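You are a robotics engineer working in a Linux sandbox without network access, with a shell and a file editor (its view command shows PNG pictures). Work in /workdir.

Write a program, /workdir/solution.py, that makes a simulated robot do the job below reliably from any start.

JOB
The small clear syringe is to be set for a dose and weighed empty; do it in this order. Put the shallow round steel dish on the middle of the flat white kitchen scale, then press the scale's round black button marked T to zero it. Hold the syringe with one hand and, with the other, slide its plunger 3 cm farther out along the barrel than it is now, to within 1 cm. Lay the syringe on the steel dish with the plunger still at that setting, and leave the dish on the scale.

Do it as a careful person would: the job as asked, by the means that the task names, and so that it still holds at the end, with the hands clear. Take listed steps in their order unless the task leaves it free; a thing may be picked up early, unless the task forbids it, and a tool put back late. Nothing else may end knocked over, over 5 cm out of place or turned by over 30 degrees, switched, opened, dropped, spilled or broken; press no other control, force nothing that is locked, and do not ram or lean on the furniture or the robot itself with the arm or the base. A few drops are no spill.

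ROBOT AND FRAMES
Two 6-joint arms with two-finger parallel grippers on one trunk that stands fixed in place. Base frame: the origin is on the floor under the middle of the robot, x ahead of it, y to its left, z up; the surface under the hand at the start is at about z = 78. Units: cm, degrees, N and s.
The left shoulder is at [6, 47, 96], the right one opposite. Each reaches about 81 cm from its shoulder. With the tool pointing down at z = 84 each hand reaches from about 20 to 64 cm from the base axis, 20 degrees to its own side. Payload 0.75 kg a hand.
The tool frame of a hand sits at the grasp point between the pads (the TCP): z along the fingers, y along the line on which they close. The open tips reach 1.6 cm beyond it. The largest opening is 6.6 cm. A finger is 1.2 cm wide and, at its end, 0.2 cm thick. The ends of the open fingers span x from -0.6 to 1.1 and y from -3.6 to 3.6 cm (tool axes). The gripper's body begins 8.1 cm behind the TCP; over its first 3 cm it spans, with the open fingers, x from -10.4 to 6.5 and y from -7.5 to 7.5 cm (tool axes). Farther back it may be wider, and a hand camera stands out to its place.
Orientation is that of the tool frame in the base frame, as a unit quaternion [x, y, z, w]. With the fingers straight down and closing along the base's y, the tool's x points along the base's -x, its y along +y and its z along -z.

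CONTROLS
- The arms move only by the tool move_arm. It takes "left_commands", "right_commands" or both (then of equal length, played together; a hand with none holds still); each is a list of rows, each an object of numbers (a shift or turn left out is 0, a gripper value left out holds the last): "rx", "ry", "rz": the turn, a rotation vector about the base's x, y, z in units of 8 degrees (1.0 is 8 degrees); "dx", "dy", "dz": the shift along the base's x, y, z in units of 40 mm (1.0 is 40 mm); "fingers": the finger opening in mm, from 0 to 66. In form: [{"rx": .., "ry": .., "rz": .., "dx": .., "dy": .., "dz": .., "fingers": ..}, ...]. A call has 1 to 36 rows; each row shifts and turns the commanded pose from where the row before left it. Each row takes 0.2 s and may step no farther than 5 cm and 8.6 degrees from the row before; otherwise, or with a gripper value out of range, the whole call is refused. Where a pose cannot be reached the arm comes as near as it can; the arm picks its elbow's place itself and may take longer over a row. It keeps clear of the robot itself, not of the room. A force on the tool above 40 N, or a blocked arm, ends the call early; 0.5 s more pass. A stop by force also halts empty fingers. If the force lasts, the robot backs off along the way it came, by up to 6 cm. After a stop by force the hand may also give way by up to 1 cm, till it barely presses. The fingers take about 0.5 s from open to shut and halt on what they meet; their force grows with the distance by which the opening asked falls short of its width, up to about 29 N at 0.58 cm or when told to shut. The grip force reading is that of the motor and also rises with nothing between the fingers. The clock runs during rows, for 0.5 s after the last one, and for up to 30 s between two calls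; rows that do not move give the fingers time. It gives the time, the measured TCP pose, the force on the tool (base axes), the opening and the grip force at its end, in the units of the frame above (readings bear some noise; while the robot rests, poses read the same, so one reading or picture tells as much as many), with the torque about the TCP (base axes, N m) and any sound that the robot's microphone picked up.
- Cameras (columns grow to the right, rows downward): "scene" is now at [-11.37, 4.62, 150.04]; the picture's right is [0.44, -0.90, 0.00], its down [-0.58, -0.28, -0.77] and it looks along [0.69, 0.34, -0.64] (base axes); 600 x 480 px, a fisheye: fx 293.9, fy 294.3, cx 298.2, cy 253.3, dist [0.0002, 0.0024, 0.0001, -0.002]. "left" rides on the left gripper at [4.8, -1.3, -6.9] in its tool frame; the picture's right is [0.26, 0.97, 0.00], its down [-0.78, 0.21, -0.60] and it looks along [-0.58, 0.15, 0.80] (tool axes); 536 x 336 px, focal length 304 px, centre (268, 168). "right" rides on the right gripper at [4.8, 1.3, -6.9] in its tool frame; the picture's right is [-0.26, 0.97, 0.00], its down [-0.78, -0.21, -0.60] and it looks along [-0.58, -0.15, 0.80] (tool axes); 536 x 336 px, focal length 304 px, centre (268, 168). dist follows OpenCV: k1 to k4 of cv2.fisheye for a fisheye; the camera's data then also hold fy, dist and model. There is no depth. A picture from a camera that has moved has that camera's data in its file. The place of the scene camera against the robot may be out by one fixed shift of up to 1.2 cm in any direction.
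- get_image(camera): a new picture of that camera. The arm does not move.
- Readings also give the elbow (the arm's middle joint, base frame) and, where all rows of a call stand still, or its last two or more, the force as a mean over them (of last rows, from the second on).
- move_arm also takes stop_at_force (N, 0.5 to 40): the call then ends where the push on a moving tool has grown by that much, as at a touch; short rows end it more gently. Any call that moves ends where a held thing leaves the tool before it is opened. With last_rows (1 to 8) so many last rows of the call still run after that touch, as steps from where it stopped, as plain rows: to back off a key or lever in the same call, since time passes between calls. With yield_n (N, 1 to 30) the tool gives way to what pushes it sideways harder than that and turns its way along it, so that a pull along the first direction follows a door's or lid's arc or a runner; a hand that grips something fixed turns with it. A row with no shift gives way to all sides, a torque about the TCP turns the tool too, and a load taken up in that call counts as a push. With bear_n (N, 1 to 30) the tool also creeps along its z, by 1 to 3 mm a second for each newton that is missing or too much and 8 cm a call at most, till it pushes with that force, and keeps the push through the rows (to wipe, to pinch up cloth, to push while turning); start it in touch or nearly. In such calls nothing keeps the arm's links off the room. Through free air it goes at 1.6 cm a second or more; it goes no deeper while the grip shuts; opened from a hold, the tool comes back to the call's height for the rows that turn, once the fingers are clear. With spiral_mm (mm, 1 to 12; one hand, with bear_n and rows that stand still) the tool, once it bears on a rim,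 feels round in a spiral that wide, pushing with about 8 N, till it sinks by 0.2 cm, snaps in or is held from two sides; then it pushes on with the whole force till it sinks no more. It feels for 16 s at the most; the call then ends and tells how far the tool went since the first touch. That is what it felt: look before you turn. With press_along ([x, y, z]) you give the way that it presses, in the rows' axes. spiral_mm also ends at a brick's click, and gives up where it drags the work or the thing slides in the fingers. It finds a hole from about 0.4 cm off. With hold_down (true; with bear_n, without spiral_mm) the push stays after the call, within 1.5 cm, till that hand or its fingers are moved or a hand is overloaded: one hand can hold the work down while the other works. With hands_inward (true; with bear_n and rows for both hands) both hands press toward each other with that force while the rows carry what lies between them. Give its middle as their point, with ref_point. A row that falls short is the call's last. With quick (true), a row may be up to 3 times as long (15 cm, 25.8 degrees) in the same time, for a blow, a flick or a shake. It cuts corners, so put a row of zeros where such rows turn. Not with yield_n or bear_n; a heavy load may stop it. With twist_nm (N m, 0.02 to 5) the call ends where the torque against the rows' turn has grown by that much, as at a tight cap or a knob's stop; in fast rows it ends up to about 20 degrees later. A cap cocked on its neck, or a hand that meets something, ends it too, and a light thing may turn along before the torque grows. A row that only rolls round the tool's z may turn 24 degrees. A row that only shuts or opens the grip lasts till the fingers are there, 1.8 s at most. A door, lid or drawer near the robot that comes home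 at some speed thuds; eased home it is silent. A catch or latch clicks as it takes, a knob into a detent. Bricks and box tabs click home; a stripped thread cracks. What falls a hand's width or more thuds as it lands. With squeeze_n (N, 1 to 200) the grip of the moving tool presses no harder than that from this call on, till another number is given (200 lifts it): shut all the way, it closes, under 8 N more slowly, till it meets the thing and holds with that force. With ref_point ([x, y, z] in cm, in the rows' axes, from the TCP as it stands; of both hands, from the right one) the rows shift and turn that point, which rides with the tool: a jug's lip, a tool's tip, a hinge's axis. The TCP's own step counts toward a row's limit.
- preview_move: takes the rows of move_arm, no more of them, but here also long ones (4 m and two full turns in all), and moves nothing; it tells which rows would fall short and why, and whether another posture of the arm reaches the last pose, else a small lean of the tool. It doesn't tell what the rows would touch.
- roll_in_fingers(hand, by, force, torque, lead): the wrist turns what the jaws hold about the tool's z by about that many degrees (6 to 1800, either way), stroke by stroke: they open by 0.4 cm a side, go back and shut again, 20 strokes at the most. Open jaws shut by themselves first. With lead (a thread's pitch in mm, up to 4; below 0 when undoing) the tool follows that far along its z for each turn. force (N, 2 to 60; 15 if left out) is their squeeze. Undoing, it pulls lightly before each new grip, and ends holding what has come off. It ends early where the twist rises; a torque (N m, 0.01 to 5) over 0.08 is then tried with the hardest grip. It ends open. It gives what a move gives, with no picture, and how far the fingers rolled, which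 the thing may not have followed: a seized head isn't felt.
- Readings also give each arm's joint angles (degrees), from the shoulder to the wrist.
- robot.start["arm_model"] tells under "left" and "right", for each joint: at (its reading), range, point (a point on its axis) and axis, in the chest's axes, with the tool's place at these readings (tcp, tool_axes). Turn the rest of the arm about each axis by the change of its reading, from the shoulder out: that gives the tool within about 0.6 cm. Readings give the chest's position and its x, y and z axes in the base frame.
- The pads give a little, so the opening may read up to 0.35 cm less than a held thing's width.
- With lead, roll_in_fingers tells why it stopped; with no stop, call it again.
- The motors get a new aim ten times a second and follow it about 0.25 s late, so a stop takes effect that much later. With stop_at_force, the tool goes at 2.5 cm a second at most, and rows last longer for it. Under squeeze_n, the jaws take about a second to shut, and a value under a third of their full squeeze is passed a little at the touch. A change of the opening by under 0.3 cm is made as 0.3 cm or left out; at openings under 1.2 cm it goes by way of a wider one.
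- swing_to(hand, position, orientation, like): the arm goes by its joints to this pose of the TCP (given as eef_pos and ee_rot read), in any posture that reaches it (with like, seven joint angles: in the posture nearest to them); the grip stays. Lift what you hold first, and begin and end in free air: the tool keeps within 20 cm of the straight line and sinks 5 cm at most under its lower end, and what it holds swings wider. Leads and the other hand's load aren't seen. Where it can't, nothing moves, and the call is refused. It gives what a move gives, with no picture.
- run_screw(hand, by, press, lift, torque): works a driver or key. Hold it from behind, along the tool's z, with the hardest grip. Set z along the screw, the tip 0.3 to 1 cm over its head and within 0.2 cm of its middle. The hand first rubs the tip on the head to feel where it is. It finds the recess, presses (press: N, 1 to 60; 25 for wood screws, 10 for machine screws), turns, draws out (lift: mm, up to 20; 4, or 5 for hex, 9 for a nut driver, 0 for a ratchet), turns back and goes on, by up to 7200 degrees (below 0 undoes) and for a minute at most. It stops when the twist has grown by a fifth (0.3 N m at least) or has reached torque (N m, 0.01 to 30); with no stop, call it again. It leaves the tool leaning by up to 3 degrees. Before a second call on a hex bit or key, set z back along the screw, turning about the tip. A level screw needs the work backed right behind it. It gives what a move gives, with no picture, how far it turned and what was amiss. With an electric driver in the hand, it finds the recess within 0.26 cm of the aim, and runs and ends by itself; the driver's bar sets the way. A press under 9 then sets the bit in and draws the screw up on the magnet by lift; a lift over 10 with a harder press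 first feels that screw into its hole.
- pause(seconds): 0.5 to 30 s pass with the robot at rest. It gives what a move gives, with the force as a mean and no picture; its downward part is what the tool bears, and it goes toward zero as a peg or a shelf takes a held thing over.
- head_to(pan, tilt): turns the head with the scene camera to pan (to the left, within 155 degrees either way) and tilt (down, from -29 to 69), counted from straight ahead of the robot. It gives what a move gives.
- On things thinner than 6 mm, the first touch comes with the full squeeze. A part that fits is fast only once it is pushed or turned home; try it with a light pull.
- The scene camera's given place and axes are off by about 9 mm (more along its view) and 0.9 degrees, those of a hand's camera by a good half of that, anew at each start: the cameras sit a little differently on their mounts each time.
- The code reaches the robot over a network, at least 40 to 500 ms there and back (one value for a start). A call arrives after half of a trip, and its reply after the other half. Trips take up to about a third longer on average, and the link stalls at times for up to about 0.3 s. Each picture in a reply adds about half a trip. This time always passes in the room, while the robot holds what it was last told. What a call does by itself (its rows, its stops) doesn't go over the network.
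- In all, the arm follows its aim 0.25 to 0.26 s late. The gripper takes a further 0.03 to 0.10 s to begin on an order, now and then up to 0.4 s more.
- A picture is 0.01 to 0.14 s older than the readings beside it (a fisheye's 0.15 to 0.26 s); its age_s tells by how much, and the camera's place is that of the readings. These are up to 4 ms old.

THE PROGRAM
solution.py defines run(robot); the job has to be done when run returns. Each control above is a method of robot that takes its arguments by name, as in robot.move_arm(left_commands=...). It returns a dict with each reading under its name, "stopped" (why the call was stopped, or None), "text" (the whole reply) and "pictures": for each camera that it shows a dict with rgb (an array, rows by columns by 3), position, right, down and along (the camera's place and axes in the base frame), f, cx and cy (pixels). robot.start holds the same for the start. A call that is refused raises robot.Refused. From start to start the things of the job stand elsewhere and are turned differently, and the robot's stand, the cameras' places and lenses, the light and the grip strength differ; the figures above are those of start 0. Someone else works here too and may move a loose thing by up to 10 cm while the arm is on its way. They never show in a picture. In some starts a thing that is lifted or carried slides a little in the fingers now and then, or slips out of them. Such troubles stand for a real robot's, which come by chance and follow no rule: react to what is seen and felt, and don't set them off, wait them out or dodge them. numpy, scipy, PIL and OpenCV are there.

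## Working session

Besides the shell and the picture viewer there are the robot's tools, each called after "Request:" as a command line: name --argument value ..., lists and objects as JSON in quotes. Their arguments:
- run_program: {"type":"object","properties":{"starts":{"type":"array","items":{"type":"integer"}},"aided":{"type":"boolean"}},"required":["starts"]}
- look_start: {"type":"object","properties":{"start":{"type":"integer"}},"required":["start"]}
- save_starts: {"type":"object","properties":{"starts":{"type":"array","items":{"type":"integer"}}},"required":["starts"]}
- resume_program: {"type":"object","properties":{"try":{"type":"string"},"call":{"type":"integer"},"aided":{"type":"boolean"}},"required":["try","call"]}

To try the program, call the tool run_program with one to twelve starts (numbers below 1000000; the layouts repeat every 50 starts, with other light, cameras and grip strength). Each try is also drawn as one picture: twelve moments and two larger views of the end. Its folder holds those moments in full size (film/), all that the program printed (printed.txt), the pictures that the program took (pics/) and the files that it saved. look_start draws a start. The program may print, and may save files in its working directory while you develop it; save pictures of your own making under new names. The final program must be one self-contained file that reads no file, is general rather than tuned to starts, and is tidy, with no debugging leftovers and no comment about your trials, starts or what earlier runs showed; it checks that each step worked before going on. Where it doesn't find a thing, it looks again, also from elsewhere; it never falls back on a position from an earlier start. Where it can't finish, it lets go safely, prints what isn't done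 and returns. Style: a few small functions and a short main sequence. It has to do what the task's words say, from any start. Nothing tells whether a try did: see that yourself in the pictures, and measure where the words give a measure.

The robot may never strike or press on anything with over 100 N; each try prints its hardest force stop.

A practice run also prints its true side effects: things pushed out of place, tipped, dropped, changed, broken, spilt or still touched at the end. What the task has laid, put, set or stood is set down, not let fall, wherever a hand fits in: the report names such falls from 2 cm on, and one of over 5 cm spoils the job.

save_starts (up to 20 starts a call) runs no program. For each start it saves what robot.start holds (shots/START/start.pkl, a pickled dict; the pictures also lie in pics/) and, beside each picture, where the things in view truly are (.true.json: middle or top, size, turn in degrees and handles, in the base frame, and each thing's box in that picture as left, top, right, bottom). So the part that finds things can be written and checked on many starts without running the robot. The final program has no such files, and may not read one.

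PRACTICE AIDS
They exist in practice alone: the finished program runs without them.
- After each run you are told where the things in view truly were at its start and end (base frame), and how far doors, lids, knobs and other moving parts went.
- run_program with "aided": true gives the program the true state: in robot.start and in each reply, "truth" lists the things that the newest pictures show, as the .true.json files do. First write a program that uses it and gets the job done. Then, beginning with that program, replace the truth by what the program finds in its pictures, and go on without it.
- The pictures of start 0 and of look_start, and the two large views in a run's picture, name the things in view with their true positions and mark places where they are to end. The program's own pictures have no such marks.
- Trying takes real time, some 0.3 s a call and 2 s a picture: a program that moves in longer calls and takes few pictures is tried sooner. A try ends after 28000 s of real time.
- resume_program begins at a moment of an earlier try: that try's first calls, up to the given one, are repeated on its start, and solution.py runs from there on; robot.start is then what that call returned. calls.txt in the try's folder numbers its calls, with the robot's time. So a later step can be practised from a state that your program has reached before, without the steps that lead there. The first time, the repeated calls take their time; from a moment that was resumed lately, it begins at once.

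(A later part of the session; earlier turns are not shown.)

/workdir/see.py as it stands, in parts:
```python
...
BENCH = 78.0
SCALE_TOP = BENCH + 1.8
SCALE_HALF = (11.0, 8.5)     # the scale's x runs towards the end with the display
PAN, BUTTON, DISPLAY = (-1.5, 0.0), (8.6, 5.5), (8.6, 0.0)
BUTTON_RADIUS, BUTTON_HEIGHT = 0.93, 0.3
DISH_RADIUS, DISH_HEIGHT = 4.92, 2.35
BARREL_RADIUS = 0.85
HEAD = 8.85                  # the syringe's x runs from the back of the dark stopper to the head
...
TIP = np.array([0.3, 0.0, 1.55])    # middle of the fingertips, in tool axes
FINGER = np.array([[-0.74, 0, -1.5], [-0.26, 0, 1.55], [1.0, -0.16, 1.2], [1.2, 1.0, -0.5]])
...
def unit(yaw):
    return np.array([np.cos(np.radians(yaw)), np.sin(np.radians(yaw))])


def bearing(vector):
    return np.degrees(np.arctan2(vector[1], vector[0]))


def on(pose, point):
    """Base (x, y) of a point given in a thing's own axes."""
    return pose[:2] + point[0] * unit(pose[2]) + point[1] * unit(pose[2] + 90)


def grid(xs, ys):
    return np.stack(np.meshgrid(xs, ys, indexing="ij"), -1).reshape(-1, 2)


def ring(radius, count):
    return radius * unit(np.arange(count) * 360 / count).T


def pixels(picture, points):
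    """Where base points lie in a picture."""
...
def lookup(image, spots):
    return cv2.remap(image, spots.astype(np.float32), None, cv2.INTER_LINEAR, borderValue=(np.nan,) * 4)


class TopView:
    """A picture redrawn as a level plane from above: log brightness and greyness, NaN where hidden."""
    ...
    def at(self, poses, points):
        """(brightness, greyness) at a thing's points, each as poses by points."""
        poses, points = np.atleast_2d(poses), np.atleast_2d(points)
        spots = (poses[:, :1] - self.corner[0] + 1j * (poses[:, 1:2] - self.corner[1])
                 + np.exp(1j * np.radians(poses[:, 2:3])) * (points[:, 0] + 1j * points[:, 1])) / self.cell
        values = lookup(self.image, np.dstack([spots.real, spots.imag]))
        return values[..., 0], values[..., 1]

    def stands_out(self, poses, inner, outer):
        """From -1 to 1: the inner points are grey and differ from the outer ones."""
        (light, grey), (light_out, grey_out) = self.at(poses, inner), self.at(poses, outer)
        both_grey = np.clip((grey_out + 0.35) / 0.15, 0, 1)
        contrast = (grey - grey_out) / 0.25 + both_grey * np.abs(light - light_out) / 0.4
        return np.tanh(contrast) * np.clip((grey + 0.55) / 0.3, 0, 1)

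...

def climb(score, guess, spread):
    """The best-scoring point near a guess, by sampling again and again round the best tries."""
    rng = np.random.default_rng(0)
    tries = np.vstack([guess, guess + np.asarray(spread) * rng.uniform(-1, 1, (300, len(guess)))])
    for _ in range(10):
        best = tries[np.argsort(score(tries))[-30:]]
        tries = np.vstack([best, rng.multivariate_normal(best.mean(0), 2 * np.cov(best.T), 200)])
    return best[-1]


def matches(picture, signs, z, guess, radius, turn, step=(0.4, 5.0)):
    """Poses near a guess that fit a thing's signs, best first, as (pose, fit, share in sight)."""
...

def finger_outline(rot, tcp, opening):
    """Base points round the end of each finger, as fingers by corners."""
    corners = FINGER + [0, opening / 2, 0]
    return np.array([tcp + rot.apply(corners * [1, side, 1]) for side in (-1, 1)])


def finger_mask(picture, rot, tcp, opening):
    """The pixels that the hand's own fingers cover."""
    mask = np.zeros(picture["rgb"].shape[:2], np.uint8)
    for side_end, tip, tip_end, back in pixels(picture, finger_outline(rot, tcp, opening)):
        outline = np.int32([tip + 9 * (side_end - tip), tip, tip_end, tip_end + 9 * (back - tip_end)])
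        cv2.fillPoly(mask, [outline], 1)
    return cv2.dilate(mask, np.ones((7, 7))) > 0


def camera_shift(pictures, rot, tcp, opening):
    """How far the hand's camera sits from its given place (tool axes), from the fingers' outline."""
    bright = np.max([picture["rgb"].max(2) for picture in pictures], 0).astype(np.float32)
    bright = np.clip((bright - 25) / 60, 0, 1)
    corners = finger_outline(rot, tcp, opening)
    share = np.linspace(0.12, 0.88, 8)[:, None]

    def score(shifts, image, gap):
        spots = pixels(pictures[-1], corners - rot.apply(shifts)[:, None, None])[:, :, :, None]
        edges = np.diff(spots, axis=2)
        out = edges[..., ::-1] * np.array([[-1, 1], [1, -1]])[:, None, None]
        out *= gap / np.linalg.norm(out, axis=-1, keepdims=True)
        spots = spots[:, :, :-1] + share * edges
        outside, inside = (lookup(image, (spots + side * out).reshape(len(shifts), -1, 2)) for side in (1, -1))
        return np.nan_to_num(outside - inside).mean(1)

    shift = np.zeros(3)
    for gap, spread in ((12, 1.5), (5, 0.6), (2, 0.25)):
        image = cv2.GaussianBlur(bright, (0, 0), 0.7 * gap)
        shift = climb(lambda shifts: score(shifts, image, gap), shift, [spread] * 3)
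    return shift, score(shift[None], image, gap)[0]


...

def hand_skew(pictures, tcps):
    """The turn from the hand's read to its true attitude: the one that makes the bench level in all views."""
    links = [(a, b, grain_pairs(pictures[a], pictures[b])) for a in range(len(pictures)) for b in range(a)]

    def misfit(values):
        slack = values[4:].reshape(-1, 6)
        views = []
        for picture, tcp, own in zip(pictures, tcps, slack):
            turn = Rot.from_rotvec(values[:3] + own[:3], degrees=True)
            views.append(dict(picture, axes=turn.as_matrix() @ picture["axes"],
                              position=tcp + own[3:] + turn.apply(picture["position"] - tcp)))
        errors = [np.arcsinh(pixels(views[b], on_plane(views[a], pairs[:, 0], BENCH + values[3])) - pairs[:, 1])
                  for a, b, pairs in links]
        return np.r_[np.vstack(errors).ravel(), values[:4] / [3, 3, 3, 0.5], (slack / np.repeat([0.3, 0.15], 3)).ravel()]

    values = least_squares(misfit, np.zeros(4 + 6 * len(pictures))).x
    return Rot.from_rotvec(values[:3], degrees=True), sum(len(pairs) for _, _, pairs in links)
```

```bash
cd /workdir; python3 - <<'E'
s=open('see.py').read()
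s=s.replace('''def finger_outline(rot, tcp, opening):
    """Base points round the end of each finger, as fingers by corners."""
    corners = FINGER + [0, opening / 2, 0]
    return np.array([tcp + rot.apply(corners * [1, side, 1]) for side in (-1, 1)])
''','''def finger_outline(opening):
    """Points round the end of each finger in tool axes, as fingers by corners."""
    return np.array([(FINGER + [0, opening / 2, 0]) * [1, side, 1] for side in (-1, 1)])
''')
s=s.replace('''def finger_mask(picture, rot, tcp, opening):''','def finger_mask(camera, opening):')
s=s.replace('''np.zeros(picture["rgb"].shape[:2], np.uint8)
    for side_end, tip, tip_end, back in pixels(picture, finger_outline(rot, tcp, opening)):''','''np.zeros(camera["rgb"].shape[:2], np.uint8)
    for side_end, tip, tip_end, back in pixels(camera, finger_outline(opening)):''')
s=s.replace('def camera_shift(pictures, rot, tcp, opening):','def camera_shift(camera, pictures, opening):')
s=s.replace('corners = finger_outline(rot, tcp, opening)','corners = finger_outline(opening)')
s=s.replace('pixels(pictures[-1], corners - rot.apply(shifts)[:, None, None])','pixels(camera, corners - shifts[:, None, None])')
s=s.replace('def hand_skew(pictures, tcps):','def hand_skew(pictures):')
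s=s.replace('''for picture, tcp, own in zip(pictures, tcps, slack):''','for picture, own in zip(pictures, slack):')
s=s.replace('position=tcp + own[3:] + turn.apply(picture["position"] - tcp)))','position=picture["tcp"] + own[3:] + turn.apply(picture["position"] - picture["tcp"])))')
s=s.replace('''def climb(''','''def barrel_signs(view, poses):
    """The nozzle and the flange, about the place that the stopper has when pushed home."""
    nozzle, wings = np.linspace(-2.6, -1.9, 4), [-1.6, -1.25, 1.25, 1.6]
    flange = [view.stands_out(poses, grid([7.5], wings), grid([7.5 + way], wings)) for way in (-0.45, 0.45)]
    return [(0.4, np.minimum(*[view.stands_out(poses, grid(nozzle, [0]), grid(nozzle, [side])) for side in (-0.5, 0.5)])),
            (0.2, view.stands_out(poses, [-2.65, 0], [-3.0, 0])), (0.4, np.minimum(*flange))]


def plunger_setting(picture, syringe, z):
    """How far the plunger is out, or None if the barrel doesn't show."""
    view, settings = TopView(picture, z, syringe, 12), np.arange(-0.3, 5.8, 0.05)
    poses = np.array([[*on(syringe, (-setting, 0)), syringe[2]] for setting in settings])
    scores = sum(weight * np.nan_to_num(values).mean(1) for weight, values in barrel_signs(view, poses))
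    return settings[np.argmax(scores)] if scores.max() > 0.25 else None


def reads_zero(picture, scale):
    """Whether the display shows just a 0 before its unit; None if it can't be read."""
    view = TopView(picture, SCALE_TOP, on(scale, DISPLAY), 5)
    points = DISPLAY + grid(np.arange(-1.1, 1.1, 0.05), np.arange(-2.8, 2.8, 0.05))
    light = view.at(scale, points)[0].reshape(44, -1)
    if np.isnan(light).any():
        return None
    ink = (light < np.median(light) - 0.45).astype(np.uint8)
    _, labels, boxes, _ = cv2.connectedComponentsWithStats(ink)
    glyphs = sorted((box for box in boxes[1:] if box[4] > 60), key=lambda box: box[0])
    if len(glyphs) != 2:
        return None if len(glyphs) < 2 else False
    left, top, width, height, _ = glyphs[0]
    hole = ink[top + height * 3 // 10:top + height * 7 // 10, left + width // 2]
    return bool(width < height and not hole.any())


def climb(''')
open('see.py','w').write(s)
E
cat > act.py <<'E'


# ---------------------------------------------------------------- hands

class Setback(Exception):
    """A step didn't work out and has to be tried again."""


def attitude(yaw, lean):
    """Fingers down, the camera facing along yaw, then the fingers swung towards the level vector lean."""
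    return (Rot.from_rotvec([lean[1], -lean[0], 0], degrees=True) * Rot.from_euler("z", yaw, degrees=True)
            * Rot.from_quat([0, 1, 0, 0]))


def with_axes(picture):
    return dict(picture, position=np.array(picture["position"]), hidden=np.zeros(picture["rgb"].shape[:2], bool),
                axes=np.array([picture["right"], picture["down"], picture["along"]]).T)


class Hand:
    """One arm. Its aim is the commanded fingertips' place, yaw and lean: (x, y, z, yaw, lean x, lean y)."""

    def __init__(self, robot, side):
        self.robot, self.side = robot, side
        self.sign = 1 if side == "left" else -1
        self.shoulder = np.array([6.0, 47.0 * self.sign, 96.0])
        self.skew, self.shift, self.rise = Rot.identity(), np.zeros(3), 0.0
        self.note(robot.start)
        self.sent = tcp, rot = self.read
        self.aim = np.r_[self.tip, bearing(rot.apply([-1, 0, 0])), 0, 0]
        picture = with_axes(robot.start["pictures"][side])
        self.camera = dict(picture, position=rot.inv().apply(picture["position"] - tcp),
                           axes=rot.inv().as_matrix() @ picture["axes"])

    def note(self, reply):
        self.read = np.array(reply[self.side + "_eef_pos"]), Rot.from_quat(reply[self.side + "_ee_rot"])
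        self.tip = self.read[0] + (self.skew * self.read[1]).apply(TIP) + [0, 0, self.rise]
        self.opening = reply[self.side + "_grip_width"]

    def play(self, rows, **options):
        for first in range(0, len(rows), 36):
            reply = self.robot.move_arm(**{self.side + "_commands": rows[first:first + 36]}, **options)
            self.note(reply)
            if reply["stopped"]:
                self.sent, self.aim[:3] = self.read, self.tip
                raise Setback(f"the {self.side} hand was stopped: {reply['stopped']}")

    def send(self, aim, pace=3.0):
        """Command a straight move, at up to pace cm a row."""
        way = aim - self.aim
        count = int(np.ceil(max(np.linalg.norm(way[:3]) / pace, np.abs(way[3:]).sum() / 7, 1)))
        rows = []
        for stop in np.linspace(self.aim, aim, count + 1)[1:]:
            rot = attitude(stop[3], stop[4:])
            tcp, rot = stop[:3] - rot.apply(TIP) - [0, 0, self.rise], self.skew.inv() * rot
            step = np.r_[(tcp - self.sent[0]) / 4, (rot * self.sent[1].inv()).as_rotvec(degrees=True) / 8]
            parts = int(max(np.linalg.norm(step[:3]), np.linalg.norm(step[3:]))) + 1
            rows += [dict(zip(("dx", "dy", "dz", "rx", "ry", "rz"), map(float, step / parts)))] * parts
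            self.sent = tcp, rot
        self.aim = np.array(aim, float)
        self.play(rows)

    def nudge(self, way, pace=1.0):
        self.send(self.aim + [*way, 0, 0, 0], pace)

    def fingers(self, opening, squeeze=200):
        self.play([{"fingers": 10.0 * opening}] * 3, squeeze_n=squeeze)

    def travel(self, tip, yaw, lean=(0, 0), level=BENCH + 10, pace=3.0):
        """Go to a pose by way of a safe level."""
        level = max(level, tip[2])
        if self.tip[2] < level - 1.5:
            self.nudge([0, 0, level + 0.5 - self.aim[2]], pace)
        self.send(np.r_[tip[:2], level, yaw, lean], pace)
        if tip[2] < level:
            self.nudge([0, 0, tip[2] - level], pace)

    def park(self):
        self.travel(np.array([29, 35 * self.sign, 99]), 0, level=BENCH + 14)

    def creep(self, target, stride=1.5):
        """Come down on a place in short steps, steering by the readings, since the joints stick."""
        for _ in range(4 + int(abs(target[2] - self.tip[2]) / stride)):
            error = target - self.tip
            if np.linalg.norm(error[:2]) < 0.15 and error[2] > -0.15:
                break
            self.nudge([*error[:2], np.clip(error[2], -stride, stride)])

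    def touch(self, target, push=0.4, doubt=0.8):
        """Come down till something near the target's height bears the hand; gives that height."""
        self.creep(target + [0, 0, doubt + 0.2])
        held_up = 0.0
        while self.tip[2] > target[2] - doubt - 0.4:
            height = self.tip[2]
            self.nudge([*(target - self.tip)[:2] * (held_up < 0.2), -0.3], 0.15)
            lack = 0.3 - (height - self.tip[2])
            held_up = held_up + lack if lack > 0.15 else 0.0
            if held_up > push + 2 * (self.tip[2] > target[2] + doubt):
                break
        if abs(self.tip[2] - target[2]) > doubt + 0.35:
            raise Setback(f"the {self.side} hand met nothing at the height it expected")
        return self.tip[2]

    def radial(self, place):
        return bearing(place[:2] - self.shoulder[:2])

    def stretch(self, tip, lean):
        """Distance from the shoulder to the wrist."""
        return np.linalg.norm(tip - attitude(0, lean).apply([0, 0, WRIST]) - self.shoulder)

    def lean_for(self, tip):
        """The least outward lean that brings a place within easy reach, as far as the hand's body allows."""
        leans = np.arange(0, 31, 3)[:, None] * unit(self.radial(tip))
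        return next((lean for lean in leans if self.stretch(tip, lean) < EASY_REACH), leans[-1])

    def look(self):
        """A picture from the hand's camera, with the camera's pose corrected."""
        picture = with_axes(self.robot.get_image(camera=self.side)["pictures"][self.side])
        rot = Rot.from_matrix(picture["axes"] @ self.camera["axes"].T)
        tcp = picture["position"] - rot.apply(self.camera["position"]) + [0, 0, self.rise]
        place = self.camera["position"] + self.shift
        return dict(picture, tcp=tcp, position=tcp + (self.skew * rot).apply(place),
                    axes=self.skew.as_matrix() @ picture["axes"],
                    hidden=finger_mask(dict(self.camera, position=place), self.opening))

    def view(self, point, yaw=None, lean=None, gap=12.0):
        """Stand back from a point so that it shows between the open fingertips, and take a picture."""
        yaw = self.radial(point) if yaw is None else yaw
        lean = self.lean_for(point + [*-5 * unit(yaw), 10]) if lean is None else lean
        ray = attitude(yaw, lean).apply(TIP - self.camera["position"])
        self.travel(point - gap * ray / np.linalg.norm(ray), yaw, lean)
        return self.look()

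    def calibrate(self, place):
        """Learn the camera's seat from the fingers and the hand's true attitude from the bench's grain."""
        pictures = []
        for offset in ((0, 0, 14), (-6, 5, 16), (1, 8, 19), (4, -2, 17), (-4, -4, 14)):
            tip = np.r_[place, BENCH] + offset * np.array([1, self.sign, 1])
            self.travel(tip, self.radial(place), self.lean_for(tip))
            pictures.append(self.look())
            if len(pictures) >= 3:
                shift, outline = camera_shift(self.camera, pictures, self.opening)
                seated = [dict(picture, position=picture["position"] + picture["axes"] @ self.camera["axes"].T @ shift)
                          for picture in pictures]
                skew, spots = hand_skew(seated)
                if outline > 0.4 and spots > 60:
                    break
        self.shift, self.skew = shift, skew

    def feel_bench(self, place):
        """Learn the fingertips' true height by a light touch on bare bench."""
        tip = np.r_[place, BENCH]
        self.travel(tip + [0, 0, 4], self.radial(tip), self.lean_for(tip))
        self.fingers(0.5)
        error = BENCH + low_corner(self) - self.touch(tip, doubt=1.2)
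        self.rise += error
        self.aim[2] += error
        self.nudge([0, 0, 8], 2)
        self.fingers(OPEN)


def low_corner(hand):
    """How far the lowest corner of the fingertips lies under their middle."""
    return np.abs((hand.skew * hand.read[1]).as_matrix()[2, :2]) @ [0.6, hand.opening / 2 + 0.1]


# ---------------------------------------------------------------- finding things

class Rig:
    """The robot's two hands and what it knows of the job."""

    def __init__(self, robot):
        self.robot = robot
        self.left, self.right = Hand(robot, "left"), Hand(robot, "right")
        self.scale = self.dish = self.syringe = self.goal = None

    def scene(self):
        return with_axes(self.robot.get_image(camera="scene")["pictures"]["scene"])

    def clear(self, *hands):
        for hand in hands or (self.left, self.right):
            if np.abs(hand.aim[:2] - [29, 35 * hand.sign]).max() > 1:
                hand.park()

    def take(self, hand):
        """Make room for one hand."""
        self.clear(self.right if hand is self.left else self.left)
        return hand


def guesses(rig, known, signs, z, turn, step):
    """Places worth a close look: where the thing was last, where the scene camera sees its like, then everywhere."""
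    if known is not None:
        yield known[:2]
    for pan, tilt in ((0, 50), (-15, 56)):
        rig.clear()
        rig.robot.head_to(pan=pan, tilt=tilt)
        rig.robot.pause(seconds=0.5)
        for pose, fit, _ in matches(rig.scene(), signs, z, np.r_[WORK_MIDDLE, 0], 28, turn, step)[:3]:
            if fit > 0.2 and pose[0] < 66:
                yield pose[:2]
    yield from grid([28, 40, 52], [-30, -18, -6, 6, 18])


def inspect(hand, place, signs, z, middle, turn, step, least):
    """The thing's pose from a centred close look near a place, and that picture; None if it isn't there."""
    for _ in range(3):
        picture = hand.view(np.r_[place, z])
        found = matches(picture, signs, z, np.r_[place, 0], 8, turn, step)
        if not found or found[0][1] < 0.8 * least:
            return None
        pose, fit, sight = found[0]
        if fit > least and sight > 0.6 and np.linalg.norm(on(pose, middle) - place) < 2.5:
            return pose
        place = on(pose, middle)
    return None


def find_scale(rig):
    for place in guesses(rig, rig.scale, scale_signs, SCALE_TOP, 180, (1.2, 8)):
        pose = inspect(rig.take(rig.left), place, scale_signs, SCALE_TOP, (0, 0), 180, (1, 8), 0.65)
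        if pose is not None:
            rig.scale = pose
            return
    raise Setback("the scale wasn't found")


def ground(rig, place):
    """Height of what a thing at this place lies on: the scale or the bench."""
    offset = place[:2] - rig.scale[:2]
    inside = np.abs([offset @ unit(rig.scale[2]), offset @ unit(rig.scale[2] + 90)]) < SCALE_HALF
    return SCALE_TOP if inside.all() else BENCH


def dish_grip(hand, place, z):
    """Fingertips' place, yaw and lean that pinch the dish's wall on the side nearest the shoulder."""
    outward = hand.radial(place)
    radius = DISH_RADIUS - PINCH * np.tan(np.radians(DISH_SLOPE))
    tip = np.r_[place[:2] - radius * unit(outward), z + DISH_HEIGHT - PINCH]
    return tip, outward + 90 * hand.sign, DISH_SLOPE * unit(outward)


def reaches_dish(hand, place):
    tip, _, lean = dish_grip(hand, place, BENCH + 3)
    return hand.stretch(tip, lean) < FULL_REACH


def find_dish(rig):
    """Sets the dish's pose, and gives the hand that saw it and can reach it."""
    for place in guesses(rig, rig.dish, dish_signs, BENCH + DISH_HEIGHT, 0, (0.5, 5)):
        hand = rig.take(rig.left if reaches_dish(rig.left, place) else rig.right)
        pose = inspect(hand, place, dish_signs, ground(rig, place) + DISH_HEIGHT, (0, 0), 0, (0.3, 5), 0.5)
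        if pose is not None:
            rig.dish = pose
            return hand
    raise Setback("the dish wasn't found")


def find_syringe(rig):
    """Sets the syringe's pose, and gives the hand that saw it."""
    known = None if rig.syringe is None else on(rig.syringe, MIDDLE)
    for place in guesses(rig, known, bar_signs, BENCH + BARREL_RADIUS, 90, (0.5, 7.5)):
        hand = rig.take(rig.right if place[1] < 3 else rig.left)
        pose = inspect(hand, place, syringe_signs, ground(rig, place) + BARREL_RADIUS, MIDDLE, 180, (0.45, 6), 0.65)
        if pose is not None:
            rig.syringe = pose
            return hand
    raise Setback("the syringe wasn't found")


def confirm(hand, pose, signs, z, turn, least, radius=1.5):
    """The thing's pose as seen from where the hand is now; a setback if it is no longer there."""
    found = matches(hand.look(), signs, z, pose, radius, turn, (0.25, 4))
    if not found or found[0][1] < least or found[0][2] < 0.15:
        raise Setback("a thing is no longer where it was seen")
    return found[0][0]


def bare_spot(rig, outline, cost, ignore=None):
    """The place with most bare bench round an outline, less a cost, as the scene camera shows it."""
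    rig.clear()
    view = TopView(rig.scene(), BENCH, WORK_MIDDLE, 36)
    light, grey = cv2.split(np.nan_to_num(view.image, nan=-9))
    edges = cv2.morphologyEx(light, cv2.MORPH_BLACKHAT, np.ones((15, 15)))
    taken = ((light < -1.5) | (edges > 0.3)).astype(np.uint8)
    corners = [on(rig.scale, corner) for corner in np.array([[1, 1], [1, -1], [-1, -1], [-1, 1]]) * SCALE_HALF]
    cv2.fillPoly(taken, [np.int32((corners - view.corner) / view.cell)], 1)
    if ignore is not None:
        ends = np.int32(([on(ignore, (-3, 0)), on(ignore, (HEAD, 0))] - view.corner) / view.cell)
        cv2.line(taken, ends[0], ends[1], 0, int(9 / view.cell))
    room = cv2.distanceTransform(1 - taken, cv2.DIST_L2, 5) * view.cell
    places = grid(np.arange(27, 52.0), np.arange(-25, 36.0))
    clearance = np.nan_to_num(lookup(room, (places[:, None] + outline - view.corner) / view.cell)).min(1)
    return places[np.argmax(np.minimum(clearance, 7) - [cost(place) for place in places])]


# ---------------------------------------------------------------- the job

def prepare(rig):
    """Calibrate both hands and find the scale."""
    for hand in (rig.left, rig.right):
        hand.fingers(OPEN)
    for hand in (rig.right, rig.left):
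        rig.take(hand).calibrate(np.array([32, 12 * hand.sign - 4]))
    find_scale(rig)
    for hand in (rig.right, rig.left):
        spot = bare_spot(rig, np.zeros((1, 2)), lambda place: 0.3 * abs(hand.stretch(np.r_[place, BENCH], (0, 0)) - 48)
                         + 0.1 * abs(place[1] + 5))
        hand.feel_bench(spot)


def move_dish(rig, hand, goal):
    """Carry the dish by its wall to a place and set it down there."""
    z = ground(rig, rig.dish)
    tip, yaw, lean = dish_grip(hand, rig.dish, z)
    hand.travel(tip + [0, 0, 4], yaw, lean)
    rig.dish = confirm(hand, rig.dish, dish_signs, z + DISH_HEIGHT, 0, 0.4)
    hand.fingers(3.2)
    hand.creep(dish_grip(hand, rig.dish, z)[0])
    hand.fingers(0)
    held = hand.tip[2] - z
    rig.dish = np.r_[goal, 0]
    tip, yaw, lean = dish_grip(hand, goal, ground(rig, goal))
    tip[2] = ground(rig, goal) + held
    hand.travel(tip + [0, 0, 2.5], yaw, lean, level=SCALE_TOP + held + 2.5, pace=1.5)
    hand.touch(tip, push=0.3, doubt=0.6)
    hand.fingers(3.2)
    hand.nudge(attitude(yaw, lean).apply([0, 0, -7]))
    hand.fingers(OPEN)


def dish_on_scale(rig):
    for _ in range(4):
        find_scale(rig)
        hand, goal = find_dish(rig), on(rig.scale, PAN)
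        if np.linalg.norm(rig.dish[:2] - goal) < 1.0:
            return
        if not reaches_dish(hand, goal):
            goal = bare_spot(rig, ring(3, 8), lambda place: 9 * (2 - reaches_dish(rig.left, place - [0, 4]) - reaches_dish(hand, place)))
        move_dish(rig, hand, goal)
    raise Setback("the dish isn't on the middle of the scale")


def shows_zero(rig):
    for gap in (9, 12):
        picture = rig.left.view(np.r_[on(rig.scale, (8.6, 2)), SCALE_TOP], gap=gap)
        zero = reads_zero(picture, rig.scale)
        if zero is not None:
            return zero
    raise Setback("the display can't be read")


def tare(rig):
    hand = rig.take(rig.left)
    shows_zero(rig)
    for push in (0.5, 0.9, 1.4):
        z = SCALE_TOP + BUTTON_HEIGHT
        button = np.r_[on(rig.scale, BUTTON), 0]
        tip = np.r_[button[:2], z]
        hand.travel(tip + [0, 0, 3.5], hand.radial(tip), hand.lean_for(tip))
        hand.fingers(0, squeeze=5)
        tip[:2] = confirm(hand, button, button_signs, z, 0, 0.5)[:2]
        hand.touch(tip, push)
        hand.nudge([0, 0, 6])
        hand.fingers(OPEN)
        if shows_zero(rig):
            return
    raise Setback("the scale doesn't show zero")


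def grip_syringe(rig, hand, along, yaw, lean, seen=None):
    """Close a hand on the lying syringe at a point along it."""
    z = ground(rig, on(rig.syringe, MIDDLE))
    hand.travel(np.r_[on(rig.syringe, (along, 0)), z + 4.5], yaw, lean)
    rig.syringe = confirm(hand, rig.syringe, syringe_signs, z + BARREL_RADIUS, 12, 0.5)
    hand.fingers(3.8)
    slant = 0.55 * np.tan(np.radians(lean))
    hand.touch(np.r_[on(rig.syringe, (along, 0)) + slant, z + low_corner(hand)])
    hand.fingers(0, squeeze=SQUEEZE)
    if not 0.8 < hand.opening < 2.1:
        raise Setback("the fingers didn't close on the syringe")


def let_go(hand):
    hand.fingers(3.8)
    hand.nudge([0, 0, 7], 1.5)
    hand.fingers(OPEN)


def stage_syringe(rig):
    """Lay the syringe where both hands can work on it, with its plunger towards the right hand."""
    hand = find_syringe(rig)
    spot = bare_spot(rig, grid([0], np.linspace(-11, 3, 8)), stage_cost(rig), ignore=rig.syringe)
    stage = np.r_[spot, STAGE_YAW]
    start, end = (np.r_[on(pose, BALANCE), BENCH] for pose in (rig.syringe, stage))
    turn = (STAGE_YAW - rig.syringe[2]) % 360
    yaw, turn = min(((rig.syringe[2] + 180 * half, turn - 360 * back) for half in range(-3, 4) for back in (0, 1)),
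                    key=lambda way: max(abs(way[0] - hand.radial(start)), abs(sum(way) - hand.radial(end))))
    grip_syringe(rig, hand, BALANCE[0], yaw, hand.lean_for(start))
    rig.syringe = stage
    hand.travel(end + [0, 0, 3], yaw + turn, hand.lean_for(end), level=BENCH + 5, pace=1.5)
    hand.touch(end + [0, 0, low_corner(hand)])
    let_go(hand)


def stage_cost(rig):
    def cost(spot):
        holding = rig.left.stretch(np.r_[spot, BENCH], HOLD_LEAN)
        pulling = rig.right.stretch(np.r_[spot - [0, HEAD], BENCH], PULL_LEAN)
        return max(holding - 54, 0) + max(pulling - 52, 0) + 0.5 * max(30 - spot[0], 0) + 0.01 * holding
    return cost


def measure(rig):
    """Look straight down on the staged syringe: sets its pose, and gives the plunger's setting."""
    z, hand = BENCH + BARREL_RADIUS, rig.right
    for gap in (12, 14):
        picture = hand.view(np.r_[on(rig.syringe, (2.5, 0)), z], rig.syringe[2] + 180, -PULL_TILT * unit(rig.syringe[2]), gap)
        found = matches(picture, syringe_signs, z, rig.syringe, 4, 24, (0.4, 4))
        if found and found[0][1] > 0.65:
            rig.syringe = found[0][0]
            setting = plunger_setting(picture, rig.syringe, z)
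            if setting is not None:
                return setting
    raise Setback("the plunger's setting can't be seen")


def slide_plunger(rig, by):
    """The left hand holds the barrel while the right one slides the plunger."""
    left, right = rig.left, rig.right
    right.nudge([*8 * unit(rig.syringe[2]), 3], 3)
    grip_syringe(rig, left, -0.3, rig.syringe[2] + 360 * 0 + 180 - 360 * 0 + 0, HOLD_TILT * unit(rig.syringe[2]))
E
```

```text
(no output)
```

```bash
cd /workdir && ls && cat see.py
```

```text
act.py
an1.py
an2.py
an3.py
an4.py
an5.py
err.py
fing.py
fing2.py
map.pkl
mkmap.py
mont.py
mounts.pkl
pics
pnp.py
runs
see.py
shots
show.py
solution.py
start0
startposes.pkl
t1.py
t2.py
t3.py
t4.py
v
"""Weigh an empty syringe: dish on the scale, tare, plunger out by 3 cm, syringe on the dish."""
import cv2
import numpy as np
from scipy.optimize import least_squares
from scipy.spatial.transform import Rotation as Rot

# Lengths are in cm and angles in degrees. A thing's pose is (x, y, yaw).
BENCH = 78.0
SCALE_TOP = BENCH + 1.8
SCALE_HALF = (11.0, 8.5)     # the scale's x runs towards the end with the display
PAN, BUTTON, DISPLAY = (-1.5, 0.0), (8.6, 5.5), (8.6, 0.0)
BUTTON_RADIUS, BUTTON_HEIGHT = 0.93, 0.3
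DISH_RADIUS, DISH_HEIGHT = 4.92, 2.35
BARREL_RADIUS = 0.85
HEAD = 8.85                  # the syringe's x runs from the back of the dark stopper to the head
DOSE = 3.0

TIP = np.array([0.3, 0.0, 1.55])    # middle of the fingertips, in tool axes
FINGER = np.array([[-0.74, 0, -1.5], [-0.26, 0, 1.55], [1.0, -0.16, 1.2], [1.2, 1.0, -0.5]])


# ---------------------------------------------------------------- pictures

def unit(yaw):
    return np.array([np.cos(np.radians(yaw)), np.sin(np.radians(yaw))])


def bearing(vector):
    return np.degrees(np.arctan2(vector[1], vector[0]))


def on(pose, point):
    """Base (x, y) of a point given in a thing's own axes."""
    return pose[:2] + point[0] * unit(pose[2]) + point[1] * unit(pose[2] + 90)


def grid(xs, ys):
    return np.stack(np.meshgrid(xs, ys, indexing="ij"), -1).reshape(-1, 2)


def ring(radius, count):
    return radius * unit(np.arange(count) * 360 / count).T


def pixels(picture, points):
    """Where base points lie in a picture."""
    local = (points - picture["position"]) @ picture["axes"]
    flat = local[..., :2] / np.maximum(local[..., 2:], 1e-3)
    if picture.get("model") == "fisheye":
        radius = np.linalg.norm(flat, axis=-1, keepdims=True) + 1e-9
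        angle = np.arctan(radius)
        flat = flat / radius * angle * np.polyval([*picture["dist"][::-1], 1], angle ** 2)
    return flat * [picture["f"], picture.get("fy", picture["f"])] + [picture["cx"] - 0.5, picture["cy"] - 0.5]


def on_plane(picture, spots, z):
    """Base points at height z that these pixels of a hand's picture show."""
    flat = (spots - [picture["cx"] - 0.5, picture["cy"] - 0.5]) / picture["f"]
    rays = np.c_[flat, np.ones(len(flat))] @ picture["axes"].T
    return picture["position"] + rays * (z - picture["position"][2]) / rays[:, 2:]


def lookup(image, spots):
    return cv2.remap(image, spots.astype(np.float32), None, cv2.INTER_LINEAR, borderValue=(np.nan,) * 4)


class TopView:
    """A picture redrawn as a level plane from above: log brightness and greyness, NaN where hidden."""

    def __init__(self, picture, z, centre, half):
        self.cell = 0.2 if picture.get("model") == "fisheye" else 0.06
        self.corner = np.asarray(centre[:2]) - half
        steps = np.arange(0, 2 * half, self.cell)
        x, y = np.meshgrid(self.corner[0] + steps, self.corner[1] + steps)
        rgb = picture["rgb"].astype(np.float32) + 8
        rgb[picture["hidden"]] = np.nan
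        rgb = cv2.GaussianBlur(lookup(rgb, pixels(picture, np.dstack([x, y, 0 * x + z]))), (3, 3), 0)
        self.image = np.log(np.dstack([rgb.mean(2) / 255, rgb[..., 2] / rgb[..., 0]]))

    def at(self, poses, points):
        """(brightness, greyness) at a thing's points, each as poses by points."""
        poses, points = np.atleast_2d(poses), np.atleast_2d(points)
        spots = (poses[:, :1] - self.corner[0] + 1j * (poses[:, 1:2] - self.corner[1])
                 + np.exp(1j * np.radians(poses[:, 2:3])) * (points[:, 0] + 1j * points[:, 1])) / self.cell
        values = lookup(self.image, np.dstack([spots.real, spots.imag]))
        return values[..., 0], values[..., 1]

    def stands_out(self, poses, inner, outer):
        """From -1 to 1: the inner points are grey and differ from the outer ones."""
        (light, grey), (light_out, grey_out) = self.at(poses, inner), self.at(poses, outer)
        both_grey = np.clip((grey_out + 0.35) / 0.15, 0, 1)
        contrast = (grey - grey_out) / 0.25 + both_grey * np.abs(light - light_out) / 0.4
        return np.tanh(contrast) * np.clip((grey + 0.55) / 0.3, 0, 1)

    def darker(self, poses, dark, bright):
        """From -1 to 1: the first points are darker than the second."""
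        return np.tanh((self.at(poses, bright)[0] - self.at(poses, dark)[0]) / 0.5)


def scale_signs(view, poses):
    long, wide = SCALE_HALF
    sides, ends = grid(np.linspace(-8.5, 8.5, 10), [-wide, wide]), grid([-long, long], np.linspace(-6, 6, 8))
    edge, out = np.r_[sides, ends], np.r_[np.sign(sides) * [0, 1], np.sign(ends) * [1, 0]]
    return [(0.3, view.stands_out(poses, edge - 0.25 * out, edge + 0.25 * out)),
            (0.4, view.stands_out(poses, edge - 1.2 * out, edge + 1.2 * out)),
            (0.3, view.darker(poses, BUTTON + ring(0.6, 8), BUTTON + ring(1.3, 8)))]


def button_signs(view, poses):
    return [(0.5, view.darker(poses, ring(BUTTON_RADIUS - gap, 16), ring(BUTTON_RADIUS + gap, 16)))
            for gap in (0.1, 0.3)]


def dish_signs(view, poses):
    rim = ring(1, 40)
    return [(0.4, view.stands_out(poses, rim * (DISH_RADIUS - 0.15), rim * (DISH_RADIUS + 0.15))),
            (0.4, view.stands_out(poses, rim * (DISH_RADIUS - 0.5), rim * (DISH_RADIUS + 0.5))),
            (0.2, view.darker(poses, rim[::2] * (DISH_RADIUS - 0.4), rim[::2] * 2))]


def bar_signs(view, poses):
    """The syringe as the far scene camera shows it: a dim grey bar, about its middle, on plain bench."""
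    along = np.linspace(-4.5, 4.5, 10)
    light, grey = view.at(poses, grid(along, [0]))
    dim, greyer, plain = [], [], []
    for side in (-1, 1):
        near, far = view.at(poses, grid(along, [1.5 * side])), view.at(poses, grid(along, [2.8 * side]))
        dim.append(np.tanh((near[0] - light) / 0.2))
        greyer.append(np.tanh((grey - near[1]) / 0.12))
        plain.append(np.exp(-((near[0] - far[0]) / 0.25) ** 2) * (far[0] > -1.6) * (light > -2))
    plain = np.minimum(*plain)
    return [(0.5, np.minimum(*dim) * plain), (0.5, np.minimum(*greyer) * plain)]


def syringe_signs(view, poses):
    """The opaque plunger: an even grey bar with a dark stopper at one end."""
    along, across = np.linspace(0.4, HEAD - 0.5, 12), [-0.35, 0.35]
    rod = np.fmax(*[view.at(poses, grid(along, [y]))[0] for y in across])
    even = np.exp(-((rod - np.roll(rod, 1, axis=1)) / 0.5) ** 2) * np.clip((rod + 1.9) / 0.4, 0, 1)
    even[np.isnan(even) & np.isfinite(rod)] = 1

    def flanks(inner, outer):
        return even * np.minimum(*[view.stands_out(poses, grid(along, [inner * side]), grid(along, [outer * side]))
                                   for side in (-1, 1)])

    stopper = grid([-0.2, -0.6, -1.0], across)
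    return [(0.3, flanks(0.35, 1.3)), (0.25, flanks(0.45, 0.85)),
            (0.2, view.darker(poses, stopper, grid([0.2, 0.7, 1.5], across))),
            (0.1, view.stands_out(poses, stopper, stopper * [1, 3.7])),
            (0.15, view.stands_out(poses, grid([HEAD - 0.2, HEAD - 0.7], across), grid([HEAD + 0.4, HEAD + 0.9], across)))]


def barrel_signs(view, poses):
    """The nozzle and the flange, about the place that the stopper has when pushed home."""
    nozzle, wings = np.linspace(-2.6, -1.9, 4), [-1.6, -1.25, 1.25, 1.6]
    flange = [view.stands_out(poses, grid([7.5], wings), grid([7.5 + way], wings)) for way in (-0.45, 0.45)]
    return [(0.4, np.minimum(*[view.stands_out(poses, grid(nozzle, [0]), grid(nozzle, [side])) for side in (-0.5, 0.5)])),
            (0.2, view.stands_out(poses, [-2.65, 0], [-3.0, 0])), (0.4, np.minimum(*flange))]


def plunger_setting(picture, syringe, z):
    """How far the plunger is out, or None if the barrel doesn't show."""
    view, settings = TopView(picture, z, syringe, 12), np.arange(-0.3, 5.8, 0.05)
    poses = np.array([[*on(syringe, (-setting, 0)), syringe[2]] for setting in settings])
    scores = sum(weight * np.nan_to_num(values).mean(1) for weight, values in barrel_signs(view, poses))
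    return settings[np.argmax(scores)] if scores.max() > 0.25 else None


def reads_zero(picture, scale):
    """Whether the display shows just a 0 before its unit; None if it can't be read."""
    view = TopView(picture, SCALE_TOP, on(scale, DISPLAY), 5)
    points = DISPLAY + grid(np.arange(-1.1, 1.1, 0.05), np.arange(-2.8, 2.8, 0.05))
    light = view.at(scale, points)[0].reshape(44, -1)
    if np.isnan(light).any():
        return None
    ink = (light < np.median(light) - 0.45).astype(np.uint8)
    _, labels, boxes, _ = cv2.connectedComponentsWithStats(ink)
    glyphs = sorted((box for box in boxes[1:] if box[4] > 60), key=lambda box: box[0])
    if len(glyphs) != 2:
        return None if len(glyphs) < 2 else False
    left, top, width, height, _ = glyphs[0]
    hole = ink[top + height * 3 // 10:top + height * 7 // 10, left + width // 2]
    return bool(width < height and not hole.any())


def climb(score, guess, spread):
    """The best-scoring point near a guess, by sampling again and again round the best tries."""
    rng = np.random.default_rng(0)
    tries = np.vstack([guess, guess + np.asarray(spread) * rng.uniform(-1, 1, (300, len(guess)))])
    for _ in range(10):
        best = tries[np.argsort(score(tries))[-30:]]
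        tries = np.vstack([best, rng.multivariate_normal(best.mean(0), 2 * np.cov(best.T), 200)])
    return best[-1]


def matches(picture, signs, z, guess, radius, turn, step=(0.4, 5.0)):
    """Poses near a guess that fit a thing's signs, best first, as (pose, fit, share in sight)."""
    view = TopView(picture, z, guess, radius + 15)

    def score(poses):
        return sum(weight * np.nan_to_num(values).mean(1) for weight, values in signs(view, poses))

    offsets = np.arange(-radius, radius + 1e-6, step[0])
    places = guess[:2] + grid(offsets, offsets)
    poses = np.array([np.c_[places, np.full(len(places), guess[2] + yaw)]
                      for yaw in np.arange(-turn, turn + 1e-6, step[1])]).reshape(-1, 3)
    scores = np.concatenate([score(poses[k:k + 20000]) for k in range(0, len(poses), 20000)])
    found = []
    while len(found) < 4 and scores.max() > 0:
        seed = poses[np.argmax(scores)]
        scores[(np.abs(poses - seed) < [2, 2, 30]).all(1)] = 0
        pose = climb(score, seed, [1.5 * step[0], 1.5 * step[0], min(turn, step[1])])
        sight = sum(weight * np.isfinite(values).mean() for weight, values in signs(view, pose))
        found.append((pose, score(pose)[0] / max(sight, 0.3), sight))
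    return sorted(found, key=lambda match: -match[1] * match[2])


def finger_outline(opening):
    """Points round the end of each finger in tool axes, as fingers by corners."""
    return np.array([(FINGER + [0, opening / 2, 0]) * [1, side, 1] for side in (-1, 1)])


def finger_mask(camera, opening):
    """The pixels that the hand's own fingers cover."""
    mask = np.zeros(camera["rgb"].shape[:2], np.uint8)
    for side_end, tip, tip_end, back in pixels(camera, finger_outline(opening)):
        outline = np.int32([tip + 9 * (side_end - tip), tip, tip_end, tip_end + 9 * (back - tip_end)])
        cv2.fillPoly(mask, [outline], 1)
    return cv2.dilate(mask, np.ones((7, 7))) > 0


def camera_shift(camera, pictures, opening):
    """How far the hand's camera sits from its given place (tool axes), from the fingers' outline."""
    bright = np.max([picture["rgb"].max(2) for picture in pictures], 0).astype(np.float32)
    bright = np.clip((bright - 25) / 60, 0, 1)
    corners = finger_outline(opening)
    share = np.linspace(0.12, 0.88, 8)[:, None]

    def score(shifts, image, gap):
        spots = pixels(camera, corners - shifts[:, None, None])[:, :, :, None]
        edges = np.diff(spots, axis=2)
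        out = edges[..., ::-1] * np.array([[-1, 1], [1, -1]])[:, None, None]
        out *= gap / np.linalg.norm(out, axis=-1, keepdims=True)
        spots = spots[:, :, :-1] + share * edges
        outside, inside = (lookup(image, (spots + side * out).reshape(len(shifts), -1, 2)) for side in (1, -1))
        return np.nan_to_num(outside - inside).mean(1)

    shift = np.zeros(3)
    for gap, spread in ((12, 1.5), (5, 0.6), (2, 0.25)):
        image = cv2.GaussianBlur(bright, (0, 0), 0.7 * gap)
        shift = climb(lambda shifts: score(shifts, image, gap), shift, [spread] * 3)
    return shift, score(shift[None], image, gap)[0]


def grain_pairs(first, second):
    """Pixels that show the same spots of the bench's grain in two pictures."""
    features = []
    for picture in (first, second):
        rgb = picture["rgb"]
        smooth = cv2.blur(rgb, (5, 5)).astype(int)
        wood = (smooth[..., 0] > 1.25 * smooth[..., 2] + 15) & ~picture["hidden"]
        grey = cv2.createCLAHE(3, (4, 4)).apply(cv2.cvtColor(rgb, cv2.COLOR_RGB2GRAY))
        features.append(cv2.SIFT_create(1500, contrastThreshold=0.015).detectAndCompute(
            grey, cv2.erode(wood.astype(np.uint8), np.ones((7, 7)))))
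    (keys, marks), (keys2, marks2) = features
    if min(len(keys), len(keys2)) < 20:
        return np.empty((0, 2, 2))
    pairs = np.array([(keys[a.queryIdx].pt, keys2[a.trainIdx].pt)
                      for a, b in cv2.BFMatcher().knnMatch(marks, marks2, k=2) if a.distance < 0.85 * b.distance])
    if len(pairs) < 12:
        return np.empty((0, 2, 2))
    return pairs[cv2.findHomography(pairs[:, 0], pairs[:, 1], cv2.RANSAC, 1.5)[1][:, 0] > 0]


def hand_skew(pictures):
    """The turn from the hand's read to its true attitude: the one that makes the bench level in all views."""
    links = [(a, b, grain_pairs(pictures[a], pictures[b])) for a in range(len(pictures)) for b in range(a)]

    def misfit(values):
        slack = values[4:].reshape(-1, 6)
        views = []
        for picture, own in zip(pictures, slack):
            turn = Rot.from_rotvec(values[:3] + own[:3], degrees=True)
            views.append(dict(picture, axes=turn.as_matrix() @ picture["axes"],
                              position=picture["tcp"] + own[3:] + turn.apply(picture["position"] - picture["tcp"])))
        errors = [np.arcsinh(pixels(views[b], on_plane(views[a], pairs[:, 0], BENCH + values[3])) - pairs[:, 1])
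                  for a, b, pairs in links]
        return np.r_[np.vstack(errors).ravel(), values[:4] / [3, 3, 3, 0.5], (slack / np.repeat([0.3, 0.15], 3)).ravel()]

    values = least_squares(misfit, np.zeros(4 + 6 * len(pictures))).x
    return Rot.from_rotvec(values[:3], degrees=True), sum(len(pairs) for _, _, pairs in links)
```

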